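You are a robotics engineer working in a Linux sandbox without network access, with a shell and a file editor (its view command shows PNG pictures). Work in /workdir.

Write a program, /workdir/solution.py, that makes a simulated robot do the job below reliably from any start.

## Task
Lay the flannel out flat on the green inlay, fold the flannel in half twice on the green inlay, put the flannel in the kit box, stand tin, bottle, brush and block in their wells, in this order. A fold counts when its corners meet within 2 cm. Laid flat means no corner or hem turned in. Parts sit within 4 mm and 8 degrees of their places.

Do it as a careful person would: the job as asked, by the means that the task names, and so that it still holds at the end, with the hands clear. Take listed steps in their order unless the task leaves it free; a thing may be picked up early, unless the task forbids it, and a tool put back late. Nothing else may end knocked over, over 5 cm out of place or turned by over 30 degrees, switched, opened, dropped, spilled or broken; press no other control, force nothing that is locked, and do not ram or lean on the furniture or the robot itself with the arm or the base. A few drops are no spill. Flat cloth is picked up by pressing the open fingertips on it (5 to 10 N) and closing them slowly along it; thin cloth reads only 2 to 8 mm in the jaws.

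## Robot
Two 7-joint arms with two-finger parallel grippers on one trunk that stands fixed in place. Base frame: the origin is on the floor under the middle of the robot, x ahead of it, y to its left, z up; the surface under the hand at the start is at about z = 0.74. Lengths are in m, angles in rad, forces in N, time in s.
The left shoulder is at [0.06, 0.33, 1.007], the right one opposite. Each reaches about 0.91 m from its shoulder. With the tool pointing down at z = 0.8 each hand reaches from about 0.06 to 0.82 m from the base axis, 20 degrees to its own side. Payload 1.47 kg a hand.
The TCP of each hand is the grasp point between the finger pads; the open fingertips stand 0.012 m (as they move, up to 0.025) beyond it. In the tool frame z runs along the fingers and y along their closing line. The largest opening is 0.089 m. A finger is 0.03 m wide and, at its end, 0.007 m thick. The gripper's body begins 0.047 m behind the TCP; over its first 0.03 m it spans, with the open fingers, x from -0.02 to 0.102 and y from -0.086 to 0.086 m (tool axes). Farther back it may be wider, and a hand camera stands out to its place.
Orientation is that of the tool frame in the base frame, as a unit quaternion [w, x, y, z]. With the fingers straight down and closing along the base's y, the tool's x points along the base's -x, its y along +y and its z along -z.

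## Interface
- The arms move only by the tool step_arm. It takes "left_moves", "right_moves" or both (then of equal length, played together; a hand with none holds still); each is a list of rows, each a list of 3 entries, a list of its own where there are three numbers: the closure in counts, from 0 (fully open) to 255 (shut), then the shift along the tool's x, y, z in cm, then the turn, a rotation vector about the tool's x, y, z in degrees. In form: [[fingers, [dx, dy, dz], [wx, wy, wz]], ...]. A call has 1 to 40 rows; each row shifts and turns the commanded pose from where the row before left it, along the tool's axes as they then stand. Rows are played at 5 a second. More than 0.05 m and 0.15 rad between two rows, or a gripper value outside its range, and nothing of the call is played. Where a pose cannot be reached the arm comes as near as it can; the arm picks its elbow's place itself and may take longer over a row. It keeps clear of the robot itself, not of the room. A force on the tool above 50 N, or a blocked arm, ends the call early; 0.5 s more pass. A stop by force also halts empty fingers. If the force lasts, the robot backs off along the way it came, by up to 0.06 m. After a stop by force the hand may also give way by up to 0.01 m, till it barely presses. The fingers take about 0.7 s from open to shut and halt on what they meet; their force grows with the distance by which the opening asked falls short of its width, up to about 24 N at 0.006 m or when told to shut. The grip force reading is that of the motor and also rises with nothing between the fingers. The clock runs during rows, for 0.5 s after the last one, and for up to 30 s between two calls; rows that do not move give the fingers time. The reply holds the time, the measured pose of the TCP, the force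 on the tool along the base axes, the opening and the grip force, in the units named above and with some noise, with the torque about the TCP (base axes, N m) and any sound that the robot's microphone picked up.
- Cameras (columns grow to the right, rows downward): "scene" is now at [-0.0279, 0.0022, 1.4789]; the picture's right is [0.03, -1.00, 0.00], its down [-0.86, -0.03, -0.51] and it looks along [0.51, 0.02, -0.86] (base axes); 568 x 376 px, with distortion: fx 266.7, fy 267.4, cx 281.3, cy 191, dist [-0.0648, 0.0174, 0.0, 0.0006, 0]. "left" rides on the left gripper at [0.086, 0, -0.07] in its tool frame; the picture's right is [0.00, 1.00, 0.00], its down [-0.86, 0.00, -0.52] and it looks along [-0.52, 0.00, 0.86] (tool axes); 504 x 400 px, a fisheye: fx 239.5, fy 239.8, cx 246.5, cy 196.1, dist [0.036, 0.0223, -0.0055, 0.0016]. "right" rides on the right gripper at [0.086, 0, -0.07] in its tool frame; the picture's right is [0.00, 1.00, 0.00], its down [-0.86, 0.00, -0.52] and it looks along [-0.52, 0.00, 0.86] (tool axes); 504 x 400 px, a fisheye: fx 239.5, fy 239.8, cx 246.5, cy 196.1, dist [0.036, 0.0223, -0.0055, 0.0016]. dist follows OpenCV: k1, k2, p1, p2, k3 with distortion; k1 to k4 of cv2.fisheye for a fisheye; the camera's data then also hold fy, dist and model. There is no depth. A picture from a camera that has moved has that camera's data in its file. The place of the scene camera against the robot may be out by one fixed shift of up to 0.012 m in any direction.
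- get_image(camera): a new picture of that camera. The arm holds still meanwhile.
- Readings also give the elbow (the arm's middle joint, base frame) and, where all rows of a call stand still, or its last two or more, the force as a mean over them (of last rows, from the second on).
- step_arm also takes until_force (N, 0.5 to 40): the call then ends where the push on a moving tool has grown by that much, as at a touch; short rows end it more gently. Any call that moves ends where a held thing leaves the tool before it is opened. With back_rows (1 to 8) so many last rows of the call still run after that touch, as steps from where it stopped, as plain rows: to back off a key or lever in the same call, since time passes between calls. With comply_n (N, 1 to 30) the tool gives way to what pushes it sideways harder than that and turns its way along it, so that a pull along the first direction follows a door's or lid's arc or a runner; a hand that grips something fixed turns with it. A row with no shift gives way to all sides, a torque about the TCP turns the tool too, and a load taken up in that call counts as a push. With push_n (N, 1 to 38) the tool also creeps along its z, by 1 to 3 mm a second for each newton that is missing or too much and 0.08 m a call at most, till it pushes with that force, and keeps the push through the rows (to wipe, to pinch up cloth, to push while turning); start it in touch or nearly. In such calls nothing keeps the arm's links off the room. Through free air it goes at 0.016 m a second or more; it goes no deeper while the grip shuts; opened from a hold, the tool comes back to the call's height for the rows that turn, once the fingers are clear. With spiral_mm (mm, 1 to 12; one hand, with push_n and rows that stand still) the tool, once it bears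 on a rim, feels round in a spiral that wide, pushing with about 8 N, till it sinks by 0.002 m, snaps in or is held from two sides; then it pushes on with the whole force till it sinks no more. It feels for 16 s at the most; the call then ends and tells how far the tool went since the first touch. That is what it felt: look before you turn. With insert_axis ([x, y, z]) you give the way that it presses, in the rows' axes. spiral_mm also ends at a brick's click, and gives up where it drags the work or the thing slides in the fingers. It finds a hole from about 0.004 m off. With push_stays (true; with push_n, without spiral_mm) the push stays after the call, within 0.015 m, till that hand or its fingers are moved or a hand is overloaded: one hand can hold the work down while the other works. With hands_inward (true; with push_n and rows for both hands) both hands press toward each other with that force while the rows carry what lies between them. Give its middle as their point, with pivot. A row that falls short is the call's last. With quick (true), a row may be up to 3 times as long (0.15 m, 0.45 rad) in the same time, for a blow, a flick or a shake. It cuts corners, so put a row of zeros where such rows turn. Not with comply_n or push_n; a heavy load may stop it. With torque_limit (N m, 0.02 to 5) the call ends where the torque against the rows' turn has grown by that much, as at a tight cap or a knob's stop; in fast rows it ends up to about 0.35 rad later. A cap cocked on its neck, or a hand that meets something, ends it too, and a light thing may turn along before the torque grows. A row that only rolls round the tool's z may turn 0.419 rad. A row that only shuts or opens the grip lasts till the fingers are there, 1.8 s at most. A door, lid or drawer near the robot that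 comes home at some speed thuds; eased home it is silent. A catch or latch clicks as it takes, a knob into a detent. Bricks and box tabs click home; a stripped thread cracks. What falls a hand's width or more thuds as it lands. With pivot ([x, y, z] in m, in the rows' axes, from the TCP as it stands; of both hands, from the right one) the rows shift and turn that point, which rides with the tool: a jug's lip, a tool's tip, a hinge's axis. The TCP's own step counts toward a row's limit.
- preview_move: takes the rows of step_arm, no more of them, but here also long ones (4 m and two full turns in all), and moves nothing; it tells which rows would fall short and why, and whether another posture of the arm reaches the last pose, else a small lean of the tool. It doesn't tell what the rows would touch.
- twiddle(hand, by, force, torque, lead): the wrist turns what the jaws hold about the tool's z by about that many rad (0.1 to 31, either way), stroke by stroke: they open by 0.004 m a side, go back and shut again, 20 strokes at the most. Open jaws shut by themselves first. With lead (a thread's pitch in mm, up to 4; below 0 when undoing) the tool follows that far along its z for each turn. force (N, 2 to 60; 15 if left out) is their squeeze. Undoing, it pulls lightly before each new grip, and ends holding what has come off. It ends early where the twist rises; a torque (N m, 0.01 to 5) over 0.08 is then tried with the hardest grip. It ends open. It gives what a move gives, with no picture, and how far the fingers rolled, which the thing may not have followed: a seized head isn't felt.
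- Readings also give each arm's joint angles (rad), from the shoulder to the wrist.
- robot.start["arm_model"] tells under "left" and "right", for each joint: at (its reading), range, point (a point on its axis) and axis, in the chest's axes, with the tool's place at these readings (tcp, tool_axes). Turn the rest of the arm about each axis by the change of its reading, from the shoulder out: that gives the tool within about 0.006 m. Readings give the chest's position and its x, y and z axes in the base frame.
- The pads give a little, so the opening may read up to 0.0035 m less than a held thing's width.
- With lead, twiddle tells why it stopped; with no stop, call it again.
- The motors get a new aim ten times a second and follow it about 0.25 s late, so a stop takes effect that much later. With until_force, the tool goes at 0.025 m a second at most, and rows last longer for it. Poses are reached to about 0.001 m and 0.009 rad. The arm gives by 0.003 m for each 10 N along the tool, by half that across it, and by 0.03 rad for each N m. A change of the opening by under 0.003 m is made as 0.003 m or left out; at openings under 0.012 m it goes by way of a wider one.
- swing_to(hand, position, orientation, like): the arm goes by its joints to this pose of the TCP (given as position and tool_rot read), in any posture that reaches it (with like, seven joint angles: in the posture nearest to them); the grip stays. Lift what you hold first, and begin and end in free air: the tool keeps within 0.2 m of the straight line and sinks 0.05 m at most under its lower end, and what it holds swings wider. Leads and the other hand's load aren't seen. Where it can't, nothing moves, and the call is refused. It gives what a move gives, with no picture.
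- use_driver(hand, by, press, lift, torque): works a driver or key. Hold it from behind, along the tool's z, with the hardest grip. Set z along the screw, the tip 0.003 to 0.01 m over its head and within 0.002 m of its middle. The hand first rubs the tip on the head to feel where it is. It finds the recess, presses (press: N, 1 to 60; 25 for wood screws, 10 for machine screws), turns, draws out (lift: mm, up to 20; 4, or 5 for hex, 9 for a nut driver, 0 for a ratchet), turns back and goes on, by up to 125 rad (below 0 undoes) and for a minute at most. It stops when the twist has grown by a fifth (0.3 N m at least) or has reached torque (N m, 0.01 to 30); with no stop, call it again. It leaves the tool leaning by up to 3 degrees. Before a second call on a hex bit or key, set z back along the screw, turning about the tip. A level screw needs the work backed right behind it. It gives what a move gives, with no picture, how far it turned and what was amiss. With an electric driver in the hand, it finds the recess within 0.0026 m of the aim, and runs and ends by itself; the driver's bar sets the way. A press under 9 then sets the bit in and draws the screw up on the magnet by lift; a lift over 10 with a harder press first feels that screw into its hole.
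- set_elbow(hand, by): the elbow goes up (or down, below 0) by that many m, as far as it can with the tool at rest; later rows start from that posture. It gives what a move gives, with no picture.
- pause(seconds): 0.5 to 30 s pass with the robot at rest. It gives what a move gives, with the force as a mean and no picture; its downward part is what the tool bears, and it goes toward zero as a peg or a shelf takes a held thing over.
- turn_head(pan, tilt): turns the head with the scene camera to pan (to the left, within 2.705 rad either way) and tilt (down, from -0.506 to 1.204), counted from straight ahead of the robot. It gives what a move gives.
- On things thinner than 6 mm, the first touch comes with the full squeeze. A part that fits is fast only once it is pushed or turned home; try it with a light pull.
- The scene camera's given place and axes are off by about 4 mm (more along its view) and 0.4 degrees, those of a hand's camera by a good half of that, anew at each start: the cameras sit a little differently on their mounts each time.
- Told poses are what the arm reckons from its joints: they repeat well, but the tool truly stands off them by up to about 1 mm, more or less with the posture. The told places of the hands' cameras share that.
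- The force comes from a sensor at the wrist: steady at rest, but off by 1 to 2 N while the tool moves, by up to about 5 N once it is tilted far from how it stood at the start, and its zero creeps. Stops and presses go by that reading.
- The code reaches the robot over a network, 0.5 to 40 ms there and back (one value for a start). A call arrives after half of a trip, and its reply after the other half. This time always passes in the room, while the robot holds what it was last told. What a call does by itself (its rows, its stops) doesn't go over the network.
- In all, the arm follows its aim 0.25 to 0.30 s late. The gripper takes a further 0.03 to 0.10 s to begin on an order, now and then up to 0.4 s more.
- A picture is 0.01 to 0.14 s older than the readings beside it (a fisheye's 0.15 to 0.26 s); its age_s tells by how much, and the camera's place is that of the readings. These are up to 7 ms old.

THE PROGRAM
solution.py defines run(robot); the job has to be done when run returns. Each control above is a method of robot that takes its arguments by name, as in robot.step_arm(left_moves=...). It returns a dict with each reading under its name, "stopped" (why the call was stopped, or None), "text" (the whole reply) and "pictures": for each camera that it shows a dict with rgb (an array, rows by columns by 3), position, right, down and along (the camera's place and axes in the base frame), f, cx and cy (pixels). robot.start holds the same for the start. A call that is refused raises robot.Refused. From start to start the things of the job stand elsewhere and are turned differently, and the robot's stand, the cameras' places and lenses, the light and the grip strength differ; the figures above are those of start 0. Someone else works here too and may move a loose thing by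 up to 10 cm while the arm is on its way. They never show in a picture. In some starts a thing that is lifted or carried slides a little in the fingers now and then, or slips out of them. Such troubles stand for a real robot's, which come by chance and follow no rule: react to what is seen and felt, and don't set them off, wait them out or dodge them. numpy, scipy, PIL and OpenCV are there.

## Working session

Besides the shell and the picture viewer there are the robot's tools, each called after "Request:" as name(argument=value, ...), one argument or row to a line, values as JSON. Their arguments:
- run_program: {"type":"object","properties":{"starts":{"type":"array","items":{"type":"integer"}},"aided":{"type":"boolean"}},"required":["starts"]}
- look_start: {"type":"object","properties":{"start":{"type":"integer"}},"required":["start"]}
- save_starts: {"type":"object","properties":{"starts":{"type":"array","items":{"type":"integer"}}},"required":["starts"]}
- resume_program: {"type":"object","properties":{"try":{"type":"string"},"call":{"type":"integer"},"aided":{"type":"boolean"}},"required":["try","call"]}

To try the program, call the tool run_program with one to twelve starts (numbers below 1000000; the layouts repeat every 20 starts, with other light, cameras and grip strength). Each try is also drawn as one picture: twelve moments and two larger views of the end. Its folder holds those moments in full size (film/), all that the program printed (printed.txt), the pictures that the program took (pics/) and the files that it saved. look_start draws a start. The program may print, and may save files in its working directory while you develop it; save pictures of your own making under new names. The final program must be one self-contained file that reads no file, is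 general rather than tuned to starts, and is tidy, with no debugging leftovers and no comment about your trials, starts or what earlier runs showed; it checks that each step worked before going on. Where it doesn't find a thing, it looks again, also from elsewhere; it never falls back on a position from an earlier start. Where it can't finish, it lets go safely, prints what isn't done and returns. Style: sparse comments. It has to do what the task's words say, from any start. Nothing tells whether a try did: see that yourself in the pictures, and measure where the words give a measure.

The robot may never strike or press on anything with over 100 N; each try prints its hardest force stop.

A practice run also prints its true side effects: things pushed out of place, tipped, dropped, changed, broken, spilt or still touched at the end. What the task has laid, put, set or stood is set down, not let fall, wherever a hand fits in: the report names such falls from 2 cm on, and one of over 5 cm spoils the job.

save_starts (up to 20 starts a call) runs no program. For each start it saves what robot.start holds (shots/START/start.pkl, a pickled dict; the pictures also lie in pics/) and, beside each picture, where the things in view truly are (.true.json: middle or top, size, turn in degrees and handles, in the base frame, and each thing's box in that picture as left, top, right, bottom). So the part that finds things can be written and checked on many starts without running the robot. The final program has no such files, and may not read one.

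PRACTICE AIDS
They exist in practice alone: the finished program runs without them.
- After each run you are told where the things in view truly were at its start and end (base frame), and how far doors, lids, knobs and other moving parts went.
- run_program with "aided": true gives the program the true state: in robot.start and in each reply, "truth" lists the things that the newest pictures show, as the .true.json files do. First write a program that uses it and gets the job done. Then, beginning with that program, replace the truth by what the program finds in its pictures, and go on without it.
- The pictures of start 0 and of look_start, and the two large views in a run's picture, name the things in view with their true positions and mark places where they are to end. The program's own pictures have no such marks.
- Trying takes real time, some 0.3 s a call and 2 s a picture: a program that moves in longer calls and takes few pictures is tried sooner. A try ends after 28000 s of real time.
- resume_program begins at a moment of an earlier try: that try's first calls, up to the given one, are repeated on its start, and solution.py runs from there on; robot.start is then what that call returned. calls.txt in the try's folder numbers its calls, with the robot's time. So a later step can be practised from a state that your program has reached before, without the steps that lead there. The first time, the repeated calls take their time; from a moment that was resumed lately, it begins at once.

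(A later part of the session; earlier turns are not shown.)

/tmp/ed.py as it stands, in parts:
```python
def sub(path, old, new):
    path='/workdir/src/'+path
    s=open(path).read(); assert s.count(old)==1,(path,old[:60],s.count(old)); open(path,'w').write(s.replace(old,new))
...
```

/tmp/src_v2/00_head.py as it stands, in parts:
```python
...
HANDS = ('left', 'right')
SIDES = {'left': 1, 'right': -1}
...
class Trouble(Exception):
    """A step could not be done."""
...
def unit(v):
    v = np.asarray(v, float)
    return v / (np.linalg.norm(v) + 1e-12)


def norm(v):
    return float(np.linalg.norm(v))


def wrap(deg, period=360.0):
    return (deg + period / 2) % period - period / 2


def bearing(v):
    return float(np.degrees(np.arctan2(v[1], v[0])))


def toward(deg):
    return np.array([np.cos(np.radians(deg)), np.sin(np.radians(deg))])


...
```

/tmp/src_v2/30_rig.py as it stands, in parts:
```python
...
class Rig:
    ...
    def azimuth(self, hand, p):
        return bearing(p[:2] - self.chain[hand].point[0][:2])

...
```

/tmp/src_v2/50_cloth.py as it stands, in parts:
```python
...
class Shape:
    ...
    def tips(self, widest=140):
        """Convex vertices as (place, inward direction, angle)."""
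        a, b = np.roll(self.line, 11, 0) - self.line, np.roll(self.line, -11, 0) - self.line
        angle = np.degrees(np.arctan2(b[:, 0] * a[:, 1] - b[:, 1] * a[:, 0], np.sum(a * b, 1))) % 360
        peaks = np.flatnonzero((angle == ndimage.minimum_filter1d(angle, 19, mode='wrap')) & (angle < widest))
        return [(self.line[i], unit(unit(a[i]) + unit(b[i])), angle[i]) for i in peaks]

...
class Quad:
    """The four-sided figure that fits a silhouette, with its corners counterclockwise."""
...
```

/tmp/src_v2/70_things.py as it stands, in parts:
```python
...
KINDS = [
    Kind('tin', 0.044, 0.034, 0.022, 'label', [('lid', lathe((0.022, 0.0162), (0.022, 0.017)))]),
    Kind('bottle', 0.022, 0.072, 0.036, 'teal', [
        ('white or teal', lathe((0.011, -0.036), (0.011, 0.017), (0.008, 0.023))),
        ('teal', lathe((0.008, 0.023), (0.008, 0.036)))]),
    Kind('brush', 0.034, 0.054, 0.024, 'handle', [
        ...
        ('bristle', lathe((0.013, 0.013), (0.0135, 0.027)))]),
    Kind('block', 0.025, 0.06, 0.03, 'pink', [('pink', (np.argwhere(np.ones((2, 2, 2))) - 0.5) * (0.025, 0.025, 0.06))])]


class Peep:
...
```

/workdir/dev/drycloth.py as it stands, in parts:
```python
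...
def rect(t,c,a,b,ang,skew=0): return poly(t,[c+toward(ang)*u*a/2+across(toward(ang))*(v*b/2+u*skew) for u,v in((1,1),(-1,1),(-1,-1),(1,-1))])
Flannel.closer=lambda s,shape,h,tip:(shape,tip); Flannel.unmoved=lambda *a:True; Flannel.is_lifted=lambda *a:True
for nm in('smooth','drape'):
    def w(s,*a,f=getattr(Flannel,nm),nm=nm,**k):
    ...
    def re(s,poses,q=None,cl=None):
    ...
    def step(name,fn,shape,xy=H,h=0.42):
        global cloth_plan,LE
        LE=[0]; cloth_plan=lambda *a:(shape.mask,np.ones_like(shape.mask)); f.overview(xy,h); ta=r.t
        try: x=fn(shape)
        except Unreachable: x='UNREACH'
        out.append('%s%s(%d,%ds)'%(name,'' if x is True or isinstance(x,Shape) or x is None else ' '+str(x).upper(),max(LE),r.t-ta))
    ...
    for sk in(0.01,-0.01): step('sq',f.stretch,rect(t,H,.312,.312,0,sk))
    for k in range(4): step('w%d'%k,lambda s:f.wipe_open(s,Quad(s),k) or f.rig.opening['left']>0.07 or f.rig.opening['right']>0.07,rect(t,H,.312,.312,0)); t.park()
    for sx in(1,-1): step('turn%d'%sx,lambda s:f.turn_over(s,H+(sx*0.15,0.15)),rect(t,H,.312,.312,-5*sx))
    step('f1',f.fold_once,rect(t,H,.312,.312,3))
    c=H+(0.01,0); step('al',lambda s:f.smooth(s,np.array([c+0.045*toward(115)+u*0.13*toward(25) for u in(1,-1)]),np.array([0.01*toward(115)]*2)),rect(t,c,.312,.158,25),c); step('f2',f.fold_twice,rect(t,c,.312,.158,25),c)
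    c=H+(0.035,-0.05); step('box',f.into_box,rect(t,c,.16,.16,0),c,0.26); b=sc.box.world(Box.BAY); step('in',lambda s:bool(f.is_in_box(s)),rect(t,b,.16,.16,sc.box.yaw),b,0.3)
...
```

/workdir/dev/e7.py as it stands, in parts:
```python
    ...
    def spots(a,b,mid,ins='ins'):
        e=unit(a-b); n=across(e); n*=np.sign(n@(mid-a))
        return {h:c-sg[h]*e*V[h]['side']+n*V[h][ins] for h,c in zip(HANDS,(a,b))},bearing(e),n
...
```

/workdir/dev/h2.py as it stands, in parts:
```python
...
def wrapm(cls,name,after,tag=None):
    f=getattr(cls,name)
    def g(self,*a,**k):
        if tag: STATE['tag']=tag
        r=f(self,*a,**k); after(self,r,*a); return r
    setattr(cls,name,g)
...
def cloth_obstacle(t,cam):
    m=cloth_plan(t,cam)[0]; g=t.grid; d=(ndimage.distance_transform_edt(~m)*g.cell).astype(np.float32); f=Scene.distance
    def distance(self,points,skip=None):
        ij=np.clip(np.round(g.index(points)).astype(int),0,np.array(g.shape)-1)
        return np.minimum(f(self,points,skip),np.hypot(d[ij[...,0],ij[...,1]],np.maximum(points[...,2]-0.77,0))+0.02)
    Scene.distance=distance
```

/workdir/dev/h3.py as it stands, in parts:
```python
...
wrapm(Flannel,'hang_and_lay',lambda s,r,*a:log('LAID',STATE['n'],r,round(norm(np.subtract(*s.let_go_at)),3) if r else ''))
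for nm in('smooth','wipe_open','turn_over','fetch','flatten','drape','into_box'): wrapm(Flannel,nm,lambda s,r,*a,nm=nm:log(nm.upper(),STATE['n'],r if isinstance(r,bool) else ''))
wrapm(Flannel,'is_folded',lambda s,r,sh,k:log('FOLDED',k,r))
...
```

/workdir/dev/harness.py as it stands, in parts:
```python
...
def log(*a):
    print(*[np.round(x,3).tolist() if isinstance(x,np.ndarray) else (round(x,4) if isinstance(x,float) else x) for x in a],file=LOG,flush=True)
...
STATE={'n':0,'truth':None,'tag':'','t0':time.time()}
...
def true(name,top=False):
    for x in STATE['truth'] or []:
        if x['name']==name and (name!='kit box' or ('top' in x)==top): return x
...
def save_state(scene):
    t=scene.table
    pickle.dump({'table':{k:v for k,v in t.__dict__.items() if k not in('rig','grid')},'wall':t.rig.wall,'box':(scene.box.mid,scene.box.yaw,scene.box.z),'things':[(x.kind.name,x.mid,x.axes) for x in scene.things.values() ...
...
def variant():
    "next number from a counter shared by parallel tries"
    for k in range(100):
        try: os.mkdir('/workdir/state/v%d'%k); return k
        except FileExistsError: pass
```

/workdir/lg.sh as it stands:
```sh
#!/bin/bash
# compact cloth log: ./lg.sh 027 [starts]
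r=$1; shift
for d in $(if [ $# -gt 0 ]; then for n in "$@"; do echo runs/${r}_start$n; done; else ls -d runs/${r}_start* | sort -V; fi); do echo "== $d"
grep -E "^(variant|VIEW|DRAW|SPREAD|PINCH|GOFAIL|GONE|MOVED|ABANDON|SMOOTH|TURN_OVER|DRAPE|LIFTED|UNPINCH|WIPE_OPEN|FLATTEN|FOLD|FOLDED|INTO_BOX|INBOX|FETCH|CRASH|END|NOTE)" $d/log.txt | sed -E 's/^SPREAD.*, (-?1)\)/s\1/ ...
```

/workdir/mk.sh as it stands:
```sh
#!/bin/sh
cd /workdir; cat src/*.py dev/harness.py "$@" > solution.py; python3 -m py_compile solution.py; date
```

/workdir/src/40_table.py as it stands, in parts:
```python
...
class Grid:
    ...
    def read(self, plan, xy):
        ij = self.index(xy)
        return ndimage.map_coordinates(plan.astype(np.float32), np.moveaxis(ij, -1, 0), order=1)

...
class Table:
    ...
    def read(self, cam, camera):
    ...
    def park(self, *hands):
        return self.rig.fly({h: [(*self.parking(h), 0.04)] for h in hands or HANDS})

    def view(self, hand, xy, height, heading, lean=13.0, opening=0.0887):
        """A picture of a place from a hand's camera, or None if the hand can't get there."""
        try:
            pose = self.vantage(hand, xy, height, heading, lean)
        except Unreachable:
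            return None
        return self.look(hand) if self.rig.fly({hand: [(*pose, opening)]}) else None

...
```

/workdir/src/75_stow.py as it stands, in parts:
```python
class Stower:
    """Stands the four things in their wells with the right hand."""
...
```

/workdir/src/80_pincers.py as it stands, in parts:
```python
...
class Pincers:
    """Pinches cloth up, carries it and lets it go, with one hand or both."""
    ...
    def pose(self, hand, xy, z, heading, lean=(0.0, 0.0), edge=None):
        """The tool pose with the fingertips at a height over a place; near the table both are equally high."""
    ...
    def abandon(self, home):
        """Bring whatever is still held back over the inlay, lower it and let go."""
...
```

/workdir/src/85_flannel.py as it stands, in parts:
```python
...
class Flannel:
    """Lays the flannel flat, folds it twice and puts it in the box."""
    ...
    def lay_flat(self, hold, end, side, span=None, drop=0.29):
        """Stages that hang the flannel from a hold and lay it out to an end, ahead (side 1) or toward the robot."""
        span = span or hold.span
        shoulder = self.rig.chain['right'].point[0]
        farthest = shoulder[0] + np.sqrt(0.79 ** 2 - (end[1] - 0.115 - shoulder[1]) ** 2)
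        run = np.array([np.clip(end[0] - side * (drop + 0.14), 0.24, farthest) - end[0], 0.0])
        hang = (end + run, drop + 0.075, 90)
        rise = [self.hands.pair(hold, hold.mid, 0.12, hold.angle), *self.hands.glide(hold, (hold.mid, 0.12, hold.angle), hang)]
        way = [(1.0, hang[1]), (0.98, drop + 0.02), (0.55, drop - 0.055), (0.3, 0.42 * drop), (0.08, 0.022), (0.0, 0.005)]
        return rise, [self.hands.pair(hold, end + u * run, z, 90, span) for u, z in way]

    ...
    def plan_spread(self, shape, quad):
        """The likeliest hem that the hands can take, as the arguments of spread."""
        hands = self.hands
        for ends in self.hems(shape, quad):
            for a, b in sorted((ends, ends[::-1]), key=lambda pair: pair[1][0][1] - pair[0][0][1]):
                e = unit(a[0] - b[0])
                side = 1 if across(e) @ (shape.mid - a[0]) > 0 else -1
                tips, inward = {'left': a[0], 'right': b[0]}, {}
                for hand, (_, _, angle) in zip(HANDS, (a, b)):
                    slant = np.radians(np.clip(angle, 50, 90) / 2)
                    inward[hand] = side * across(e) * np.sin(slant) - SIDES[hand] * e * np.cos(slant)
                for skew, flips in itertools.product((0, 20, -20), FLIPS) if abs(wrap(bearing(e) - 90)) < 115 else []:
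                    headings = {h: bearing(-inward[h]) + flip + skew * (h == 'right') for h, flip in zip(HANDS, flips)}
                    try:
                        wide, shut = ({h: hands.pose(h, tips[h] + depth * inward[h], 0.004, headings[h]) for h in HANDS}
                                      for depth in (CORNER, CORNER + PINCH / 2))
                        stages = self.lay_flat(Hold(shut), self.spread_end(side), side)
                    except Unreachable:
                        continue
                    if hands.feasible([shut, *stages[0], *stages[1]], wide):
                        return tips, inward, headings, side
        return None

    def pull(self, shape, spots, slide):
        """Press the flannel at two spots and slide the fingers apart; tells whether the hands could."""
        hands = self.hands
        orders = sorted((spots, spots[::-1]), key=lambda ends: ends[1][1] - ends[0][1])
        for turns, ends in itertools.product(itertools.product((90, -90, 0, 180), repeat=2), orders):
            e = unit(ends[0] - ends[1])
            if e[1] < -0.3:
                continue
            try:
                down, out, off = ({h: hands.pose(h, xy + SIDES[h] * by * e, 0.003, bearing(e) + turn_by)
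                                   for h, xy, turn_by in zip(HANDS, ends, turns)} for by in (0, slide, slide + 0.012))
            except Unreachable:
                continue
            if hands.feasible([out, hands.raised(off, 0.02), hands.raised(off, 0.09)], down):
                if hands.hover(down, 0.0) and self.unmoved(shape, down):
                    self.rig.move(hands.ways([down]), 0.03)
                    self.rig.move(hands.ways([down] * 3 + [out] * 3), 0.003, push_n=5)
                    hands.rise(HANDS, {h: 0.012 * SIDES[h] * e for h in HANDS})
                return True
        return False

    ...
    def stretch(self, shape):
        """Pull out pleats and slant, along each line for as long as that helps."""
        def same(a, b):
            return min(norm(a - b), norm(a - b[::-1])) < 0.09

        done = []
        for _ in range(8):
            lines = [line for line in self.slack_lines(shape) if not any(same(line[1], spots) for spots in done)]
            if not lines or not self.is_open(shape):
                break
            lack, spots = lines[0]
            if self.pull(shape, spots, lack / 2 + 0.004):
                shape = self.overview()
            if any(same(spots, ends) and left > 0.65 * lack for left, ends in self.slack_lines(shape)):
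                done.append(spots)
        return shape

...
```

```bash
cd /workdir && python - <<'E'
exec(open('/tmp/ed.py').read())
sub('70_things.py',"* (0.025, 0.025, 0.06))])]\n","* (0.025, 0.025, 0.06))])]\nNAMES = [kind.name for kind in KINDS]\n")
E
sed -i "s/'smooth','wipe_open'/'pull','wipe_open'/; /is_lifted/d" dev/h3.py
cat >> dev/h3.py <<'E'
wrapm(Pincers,'unpinch',lambda s,r,h,*a:h and log('UNPINCH',STATE['n']))
_press=Pincers.press
def press(self,hands,op,*a,**k):
    _press(self,hands,op,*a,**k)
Pincers.press=press
_pull=Flannel.pull
def pull(self,shape,spots,slide):
    m=spots.mean(0)-shape.mid; e=unit(spots[0]-spots[1]); kind='side' if norm(m)>0.06 else 'diag' if norm(spots[0]-spots[1])>0.31 else 'mid'
    log('NOTE',kind,round(bearing(m)) if kind=='side' else round(bearing(e))%180,round(slide*1e3)); return _pull(self,shape,spots,slide)
Flannel.pull=pull
E
sed -i "s/SMOOTH/PULL/g; s/\/SM\//\/PL\//" lg.sh
cat > dev/x11.py <<'E'
V=variant(); RELEASE=float(V%2); LIMIT=1600
_ov=Flannel.overview
def overview(self,*a,**k):
    if STATE.get('flat') and time.time()-STATE['t0']>LIMIT: raise Trouble('time')
    return _ov(self,*a,**k)
Flannel.overview=overview
_fl=Flannel.flatten
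def flatten(self,s):
    STATE['flat']=True; s=_fl(self,s); STATE['flat']=False
    if true('flannel'): C=np.array(true('flannel')['own_corners']); log('NOTE flat',round(time.time()-STATE['t0']),C)
    return s
Flannel.flatten=flatten
def peek(self,tag,eye,h,heading,lean,op=0.0887):
    STATE['tag']=tag; return self.table.view('left',eye-0.1*h*toward(heading),h,heading,lean,op)
_f2=Flannel.fold_twice
def fold_twice(self,shape):
    shape=_f2(self,shape); log('NOTE fold2',true('flannel') and np.array(true('flannel')['own_corners']))
    return shape
Flannel.fold_twice=fold_twice
_pa=Flannel.put_away
def put_away(self):
    log('variant',V); save_state(self.scene)
    try: _pa(self)
    except Trouble as e:
        log('NOTE trouble',repr(e)); STATE['flat']=False; self.hands.abandon(self.home); self.table.park('right')
        cloth_obstacle(self.table,self.table.view('left',self.table.mid+[-0.05,0],0.42,0))
    log('NOTE items',round(time.time()-STATE['t0']))
Flannel.put_away=put_away
_stow=Stower.stow
def stow(self,kind):
    if time.time()-STATE['t0']>2500: raise Trouble('time')
    return _stow(self,kind)
Stower.stow=stow
E
python - <<'E'
import re
s=open('/workdir/dev/drycloth.py').read()
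s=s.replace("; Flannel.is_lifted=lambda *a:True","; RELEASE=1").replace("('smooth','drape')","('pull','drape')")
s=re.sub(r"step\('al',.*?,c\); step\('f2'","step('f2'",s)
s=s.replace("    for k in range(4): step('w%d'","    for k in range(4): step('p%d'%k,lambda s:f.pull(s,(Quad(s).corners-0.026*Quad(s).outward)[[k,k-3]],0.02),rect(t,H,.312,.312,0)); t.park()\n    for k in range(2): step('m%d'%k,lambda s:f.pull(s,(Quad(s).middles*0.87+0.13*s.mid)[k::2],0.02),rect(t,H,.312,.312,0)); t.park()\n    for k in range(4): step('w%d'")
open('/workdir/dev/drycloth.py','w').write(s)
E
(python dev/drycloth.py 0 2 4 5 6 8 > /tmp/d1.txt 2>&1 &  python dev/drycloth.py 1 9 13 15 16 19 > /tmp/d2.txt 2>&1; wait); cat /tmp/d1.txt /tmp/d2.txt
```

```text
0 [0.47 0.1 ] -0.02 heap(0,40s) kite1(29,23s) heap(0,40s) kite1(29,19s) near(29,23s) far(0,23s) L(29,20s) R(29,24s) tri(29,19s) sq(0,17s) sq(0,17s) p0(0,8s) p1(0,12s) p2(0,8s) p3(0,9s) m0(0,9s) m1(0,12s) w0 TRUE(0,10s) w1 TRUE(0,8s) w2 TRUE(0,8s) w3 TRUE(0,8s) turn1(0,50s) turn-1(23,49s) f1(14,20s) f2(14,23s) box(14,17s) in(0,0s) fetch(0,12s) short 0 gap 0.021 sw 29 15s
2 [0.52 0.05] -0.03 heap(8,40s) kite1(32,20s) heap(8,41s) kite1(32,20s) near(32,23s) far(0,23s) L(32,20s) R(32,24s) tri(35,24s) sq(0,17s) sq(0,14s) p0(0,12s) p1(0,12s) p2(0,8s) p3(0,12s) m0(0,12s) m1(0,12s) w0 TRUE(0,10s) w1 TRUE(0,8s) w2 TRUE(0,8s) w3 TRUE(0,8s) turn1(0,49s) turn-1(23,46s) f1(16,20s) f2(14,23s) box(14,17s) in(0,0s) fetch(0,12s) short 0 gap 0.013 sw 29 18s
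4 [0.48 0.09] 0.07 heap(0,41s) kite1(35,19s) heap(0,40s) kite1(35,23s) near(35,23s) far(0,23s) L(35,20s) R(35,21s) tri(38,21s) sq(0,17s) sq(0,17s) p0(0,8s) p1(0,12s) NOpull p2 FALSE(0,0s) p3(0,12s) m0(0,9s) m1(0,12s) w0 TRUE(0,10s) w1 TRUE(0,8s) w2 TRUE(0,8s) w3 TRUE(0,8s) turn1(0,50s) turn-1(29,50s) f1(14,20s) f2(14,23s) box(14,18s) in(0,0s) fetch(0,12s) short 0 gap 0.007 sw 30 22s
5 [0.58 0.05] -0.03 heap(14,42s) kite1(38,19s) heap(14,40s) kite1(38,23s) near(38,24s) far(0,19s) L(38,24s) R(38,24s) tri(41,24s) sq(0,17s) sq(0,14s) p0(0,12s) p1(0,12s) p2(0,9s) p3(0,12s) m0(0,12s) m1(0,8s) w0 TRUE(0,10s) w1 TRUE(0,8s) w2 TRUE(0,10s) w3 TRUE(0,8s) turn1(0,46s) turn-1(23,46s) f1(28,24s) f2(14,19s) box(23,18s) in(0,0s) fetch(0,10s) short 0 gap 0.011 sw 27 22s
  DRY short left [0.441 0.267 0.769] 163.0 [-0.05  0.14  0.2   2.56 -0.06  0.45  3.06]
6 [0.62 0.21] -0.03 heap(17,41s) kite1 UNREACH(0,10s) heap(14,41s) kite1 UNREACH(0,6s) near(38,19s) far(14,19s) L(38,19s) R(38,23s) tri(41,23s) sq(0,13s) sq(0,14s) p0(0,8s) p1(0,12s) NOpull p2 FALSE(0,0s) p3(0,9s) m0(0,9s) NOpull m1 FALSE(0,0s) w0 TRUE(0,10s) w1 TRUE(0,8s) w2 TRUE(0,8s) w3 TRUE(0,8s) turn1(11,45s) turn-1(29,50s) f1(17,20s) f2(17,19s) box(21,18s) in(0,0s) fetch(0,11s) short 1 gap 0.014 sw 14 31s
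8 [0.53 0.2 ] -0.02 heap(0,40s) kite1(38,23s) heap(0,39s) kite1(38,23s) near(38,23s) far(0,23s) L(38,20s) R(38,20s) tri(41,20s) sq(0,16s) sq(0,17s) p0(0,8s) p1(0,12s) NOpull p2 FALSE(0,0s) p3(0,10s) m0(0,9s) m1(0,12s) w0 TRUE(0,8s) w1 TRUE(0,8s) w2 TRUE(0,8s) w3 TRUE(0,8s) turn1(0,50s) turn-1(29,50s) f1(14,20s) f2(14,19s) box(21,17s) in(0,0s) fetch(0,10s) short 0 gap 0.004 sw 26 25s
1 [0.48 0.16] 0.0 heap(0,40s) kite1(38,23s) heap(0,39s) kite1(38,23s) near(38,23s) far(0,23s) L(38,20s) R(38,24s) tri(38,21s) sq(0,17s) sq(0,17s) p0(0,8s) p1(0,12s) NOpull p2 FALSE(0,0s) p3(0,12s) m0(0,12s) m1(0,8s) w0 TRUE(0,10s) w1 TRUE(0,8s) w2 TRUE(0,9s) w3 TRUE(0,9s) turn1(0,50s) turn-1(29,50s) f1(14,20s) f2(14,19s) box(14,22s) in(0,0s) fetch(0,12s) short 0 gap 0.007 sw 34 23s
  DRY swing refused right -0.052
  DRY swing refused right -0.052
9 [0.51 0.2 ] 0.01 heap(0,40s) kite1(38,23s) heap(0,39s) kite1(38,23s) near(38,20s) far(5,23s) L(38,20s) R(38,24s) tri(41,20s) sq(0,16s) sq(0,17s) p0(0,8s) p1(0,10s) p2(0,5s) p3(0,10s) m0(0,9s) m1(0,8s) w0 TRUE(0,10s) w1 TRUE(0,8s) w2 TRUE(0,8s) w3 TRUE(0,8s) turn1(0,50s) turn-1(29,50s) f1(14,20s) f2(14,19s) box(21,17s) in(0,0s) fetch(0,12s) short 0 gap 0.008 sw 28 25s
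13 [0.48 0.21] -0.01 heap(0,40s) kite1(38,23s) heap(0,39s) kite1(38,23s) near(38,23s) far(0,23s) L(38,20s) R(38,24s) tri(41,21s) sq(0,17s) sq(0,17s) p0(0,8s) p1(0,12s) NOpull p2 FALSE(0,0s) p3(0,9s) m0(0,9s) m1(0,12s) w0 TRUE(0,8s) w1 TRUE(0,8s) w2 TRUE(0,8s) w3 TRUE(0,8s) turn1(0,50s) turn-1(29,50s) f1(14,20s) f2(14,19s) box(21,22s) in(0,0s) fetch(0,11s) short 0 gap 0.003 sw 27 24s
15 [0.52 0.09] 0.01 heap(0,41s) kite1(38,24s) heap(0,39s) kite1(38,20s) near(38,24s) far(0,23s) L(38,20s) R(38,24s) tri(41,20s) sq(0,17s) sq(0,17s) p0(0,12s) p1(0,9s) NOpull p2 FALSE(0,0s) p3(0,12s) m0(0,12s) m1(0,12s) w0 TRUE(0,10s) w1 TRUE(0,8s) w2 TRUE(0,8s) w3 TRUE(0,8s) turn1(0,50s) turn-1(29,49s) f1(14,20s) f2(14,23s) box(29,18s) in(0,0s) fetch(0,12s) short 0 gap 0.027 sw 31 26s
16 [0.57 0.15] -0.03 heap(0,40s) kite1(38,19s) heap(0,40s) kite1(38,19s) near(38,23s) far(0,23s) L(38,20s) R(38,21s) tri(41,19s) sq(0,17s) sq(0,17s) p0(0,12s) p1(0,12s) NOpull p2 FALSE(0,0s) p3(0,12s) m0(0,12s) m1(0,8s) w0 TRUE(0,8s) w1 TRUE(0,8s) w2 TRUE(0,8s) w3 TRUE(0,8s) turn1(0,49s) turn-1(29,47s) f1(14,20s) f2(14,23s) box(35,19s) in(0,0s) fetch(0,11s) short 0 gap 0.022 sw 22 26s
19 [0.51 0.15] 0.02 heap(0,40s) kite1(38,19s) heap(0,40s) kite1(38,19s) near(38,24s) far(0,23s) L(38,20s) R(38,24s) tri(41,21s) sq(0,17s) sq(0,17s) p0(0,8s) p1(0,12s) NOpull p2 FALSE(0,0s) p3(0,12s) m0(0,9s) m1(0,12s) w0 TRUE(0,8s) w1 TRUE(0,8s) w2 TRUE(0,8s) w3 TRUE(0,8s) turn1(0,50s) turn-1(29,50s) f1(14,20s) f2(14,19s) box(14,22s) in(0,0s) fetch(0,12s) short 0 gap 0.007 sw 25 23s
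```

```bash
cd /workdir && WHY=1 KITE=1 python dev/drycloth.py 6 | cut -c1-220 | tail -20; WHY=1 python dev/drycloth.py 13 | grep -E "why 13 (1[2-4]) " | cut -c1-200 | head -40
```

```text
   unreach 6 1 right [0.61 0.06 1.  ] -135
   unreach 6 1 left [0.46 0.26 0.88] 163
   unreach 6 3 right [0.61 0.06 1.  ] -135
  DRY short left [0.441 0.267 0.769] 163.0 [-0.05  0.14  0.2   2.56 -0.06  0.45  3.06]
   unreach 6 3 left [0.44 0.26 0.88] 163
6 heap(17,41s) kite1 UNREACH(0,10s) heap(14,41s) kite1 UNREACH(0,6s)
   why 13 12 0 / 4 0.002 scene right [array([0.6 , 0.35, 0.77]), array([0.6 , 0.04, 0.77])]
   why 13 12 0 / 4 0.002 scene right [array([0.6 , 0.35, 0.77]), array([0.6 , 0.04, 0.77])]
   why 13 13 3 / 4 -0.012 arms [array([0.64, 0.33, 0.86]), array([0.3 , 0.35, 0.86])]
   why 13 13 1 / 8 -1.0 limit right [ 0.82  1.05  0.61  1.22 -0.58  0.83  3.04] [array([0.63, 0.33, 0.77]), array([0.31, 0.34, 0.77])]
   why 13 13 2 / 4 -0.02 arms [array([0.64, 0.33, 0.82]), array([0.31, 0.33, 0.83])]
   why 13 13 2 / 4 -0.02 arms [array([0.64, 0.33, 0.82]), array([0.31, 0.33, 0.83])]
   why 13 13 3 / 4 -0.012 arms [array([0.64, 0.33, 0.86]), array([0.3 , 0.35, 0.86])]
   why 13 13 1 / 8 -1.0 limit right [ 0.82  1.05  0.61  1.22 -0.58  0.83  3.04] [array([0.63, 0.33, 0.77]), array([0.31, 0.34, 0.77])]
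   why 13 13 2 / 4 -0.02 arms [array([0.64, 0.33, 0.82]), array([0.31, 0.33, 0.83])]
   why 13 13 2 / 4 -0.02 arms [array([0.64, 0.33, 0.82]), array([0.31, 0.33, 0.83])]
   why 13 13 3 / 4 -0.012 arms [array([0.64, 0.33, 0.86]), array([0.3 , 0.35, 0.86])]
   why 13 13 1 / 8 -1.0 limit right [ 0.82  1.05  0.61  1.22 -0.58  0.83  3.04] [array([0.63, 0.33, 0.77]), array([0.31, 0.34, 0.77])]
   why 13 13 2 / 4 -0.02 arms [array([0.64, 0.33, 0.82]), array([0.31, 0.33, 0.83])]
   why 13 13 2 / 4 -0.02 arms [array([0.64, 0.33, 0.82]), array([0.31, 0.33, 0.83])]
```

```bash
cd /workdir && python - <<'E'
exec(open('/tmp/ed.py').read())
F='85_flannel.py'
sub(F,"            if self.pull(shape, spots, lack / 2 + 0.004):","            if any(self.pull(shape, spots + inward * (shape.mid - spots.mean(0)), lack / 2 + 0.004) for inward in (0, 0.25, 0.5)):")
sub(F,"""                    try:
                        wide, shut =""","""                    if max(abs(wrap(headings[h] - self.rig.azimuth(h, tips[h]))) for h in HANDS) > 160:
                        continue
                    try:
                        wide, shut =""")
sub(F,"(end[1] - 0.115 - shoulder[1])","(end[1] - 0.13 - shoulder[1])")
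s=open('/workdir/dev/drycloth.py').read()
s=s.replace("lambda s:f.pull(s,(Quad(s).corners-0.026*Quad(s).outward)[[k,k-3]],0.02)","lambda s:next((str(u) for u in(0,.25,.5) for P in [(Quad(s).corners-0.026*Quad(s).outward)[[k,k-3]]] if f.pull(s,P+u*(s.mid-P.mean(0)),0.02)),False)")
open('/workdir/dev/drycloth.py','w').write(s)
E
(python dev/drycloth.py 4 6 8 > /tmp/d1.txt 2>&1 &  python dev/drycloth.py 1 13 16 > /tmp/d2.txt 2>&1; wait); cat /tmp/d1.txt /tmp/d2.txt | sed -E 's/\([0-9]+,[0-9]+s\)//g'
```

```text
4 [0.48 0.09] 0.07 heap kite1 heap kite1 near far L R tri sq sq p0 0 p1 0 NOpull NOpull NOpull p2 FALSE p3 0 m0 m1 w0 TRUE w1 TRUE w2 TRUE w3 TRUE turn1 turn-1 f1 f2 box in fetch short 0 gap 0.007 sw 30 31s
6 [0.62 0.21] -0.03 heap kite1 heap kite1 near far L R tri sq sq p0 0 p1 0 NOpull NOpull NOpull p2 FALSE p3 0 m0 NOpull m1 FALSE w0 TRUE w1 TRUE w2 TRUE w3 TRUE turn1 turn-1 f1 f2 box in fetch short 0 gap 0.015 sw 20 42s
8 [0.53 0.2 ] -0.02 heap kite1 heap kite1 near far L R tri sq sq p0 0 p1 0 NOpull NOpull NOpull p2 FALSE p3 0 m0 m1 w0 TRUE w1 TRUE w2 TRUE w3 TRUE turn1 turn-1 f1 f2 box in fetch short 0 gap 0.004 sw 26 32s
1 [0.48 0.16] 0.0 heap kite1 heap kite1 near far L R tri sq sq p0 0 p1 0 NOpull NOpull NOpull p2 FALSE p3 0 m0 m1 w0 TRUE w1 TRUE w2 TRUE w3 TRUE turn1 turn-1 f1 f2 box in fetch short 0 gap 0.007 sw 34 32s
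13 [0.48 0.21] -0.01 heap kite1 heap kite1 near far L R tri sq sq p0 0 p1 0 NOpull NOpull NOpull p2 FALSE p3 0 m0 m1 w0 TRUE w1 TRUE w2 TRUE w3 TRUE turn1 turn-1 f1 f2 box in fetch short 0 gap 0.003 sw 27 31s
16 [0.57 0.15] -0.03 heap kite1 heap kite1 near far L R tri sq sq p0 0 p1 0 NOpull NOpull NOpull p2 FALSE p3 0 m0 m1 w0 TRUE w1 TRUE w2 TRUE w3 TRUE turn1 turn-1 f1 f2 box in fetch short 0 gap 0.022 sw 22 33s
```

```bash
cd /workdir && python - <<'E'
exec(open('/tmp/ed.py').read())
F='85_flannel.py'
sub(F,"for inward in (0, 0.25, 0.5)):","for inward in (0, 0.35)):")
sub(F,"        for turns, ends in itertools.product(itertools.product((90, -90, 0, 180), repeat=2), orders):","        for apart, turns, ends in itertools.product((0, 12, 22), itertools.product((90, -90, 0, 180), repeat=2), orders):")
sub(F,"""                down, out, off = ({h: hands.pose(h, xy + SIDES[h] * by * e, 0.003, bearing(e) + turn_by)
                                   for h, xy, turn_by in zip(HANDS, ends, turns)} for by in (0, slide, slide + 0.012))""",
"""                down, out, off = ({h: hands.pose(h, xy + SIDES[h] * by * e, 0.003, bearing(e) + twist, apart * toward(-90 * SIDES[h]))
                                   for h, xy, twist in zip(HANDS, ends, turns)} for by in (0, slide, slide + 0.012))""")
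s=open('/workdir/dev/drycloth.py').read()
s=s.replace("(0,.25,.5)","(0,.35)")
open('/workdir/dev/drycloth.py','w').write(s)
E
(python dev/drycloth.py 4 6 8 > /tmp/d1.txt 2>&1 &  python dev/drycloth.py 1 13 16 > /tmp/d2.txt 2>&1; wait); cat /tmp/d1.txt /tmp/d2.txt | sed -E 's/\([0-9]+,[0-9]+s\)//g'
```

```text
4 [0.48 0.09] 0.07 heap kite1 heap kite1 near far L R tri sq sq p0 0 p1 0 p2 0 p3 0 m0 m1 w0 TRUE w1 TRUE w2 TRUE w3 TRUE turn1 turn-1 f1 f2 box in fetch short 0 gap 0.007 sw 30 22s
6 [0.62 0.21] -0.03 heap kite1 heap kite1 near far L R tri sq sq p0 0 p1 0 p2 0 p3 0 m0 m1 w0 TRUE w1 TRUE w2 TRUE w3 TRUE turn1 turn-1 f1 f2 box in fetch short 0 gap 0.015 sw 23 38s
8 [0.53 0.2 ] -0.02 heap kite1 heap kite1 near far L R tri sq sq p0 0 p1 0 p2 0 p3 0 m0 m1 w0 TRUE w1 TRUE w2 TRUE w3 TRUE turn1 turn-1 f1 f2 box in fetch short 0 gap 0.004 sw 28 26s
1 [0.48 0.16] 0.0 heap kite1 heap kite1 near far L R tri sq sq p0 0 p1 0 p2 0 p3 0 m0 m1 w0 TRUE w1 TRUE w2 TRUE w3 TRUE turn1 turn-1 f1 f2 box in fetch short 0 gap 0.007 sw 32 23s
13 [0.48 0.21] -0.01 heap kite1 heap kite1 near far L R tri sq sq p0 0 p1 0 p2 0 p3 0 m0 m1 w0 TRUE w1 TRUE w2 TRUE w3 TRUE turn1 turn-1 f1 f2 box in fetch short 0 gap 0.003 sw 27 28s
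16 [0.57 0.15] -0.03 heap kite1 heap kite1 near far L R tri sq sq p0 0 p1 0 p2 0 p3 0 m0 m1 w0 TRUE w1 TRUE w2 TRUE w3 TRUE turn1 turn-1 f1 f2 box in fetch short 0 gap 0.019 sw 22 26s
```

```bash
cd /workdir && rm -rf state/v* && ./mk.sh dev/h2.py dev/h3.py dev/x11.py
```

```text
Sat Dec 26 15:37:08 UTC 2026
```

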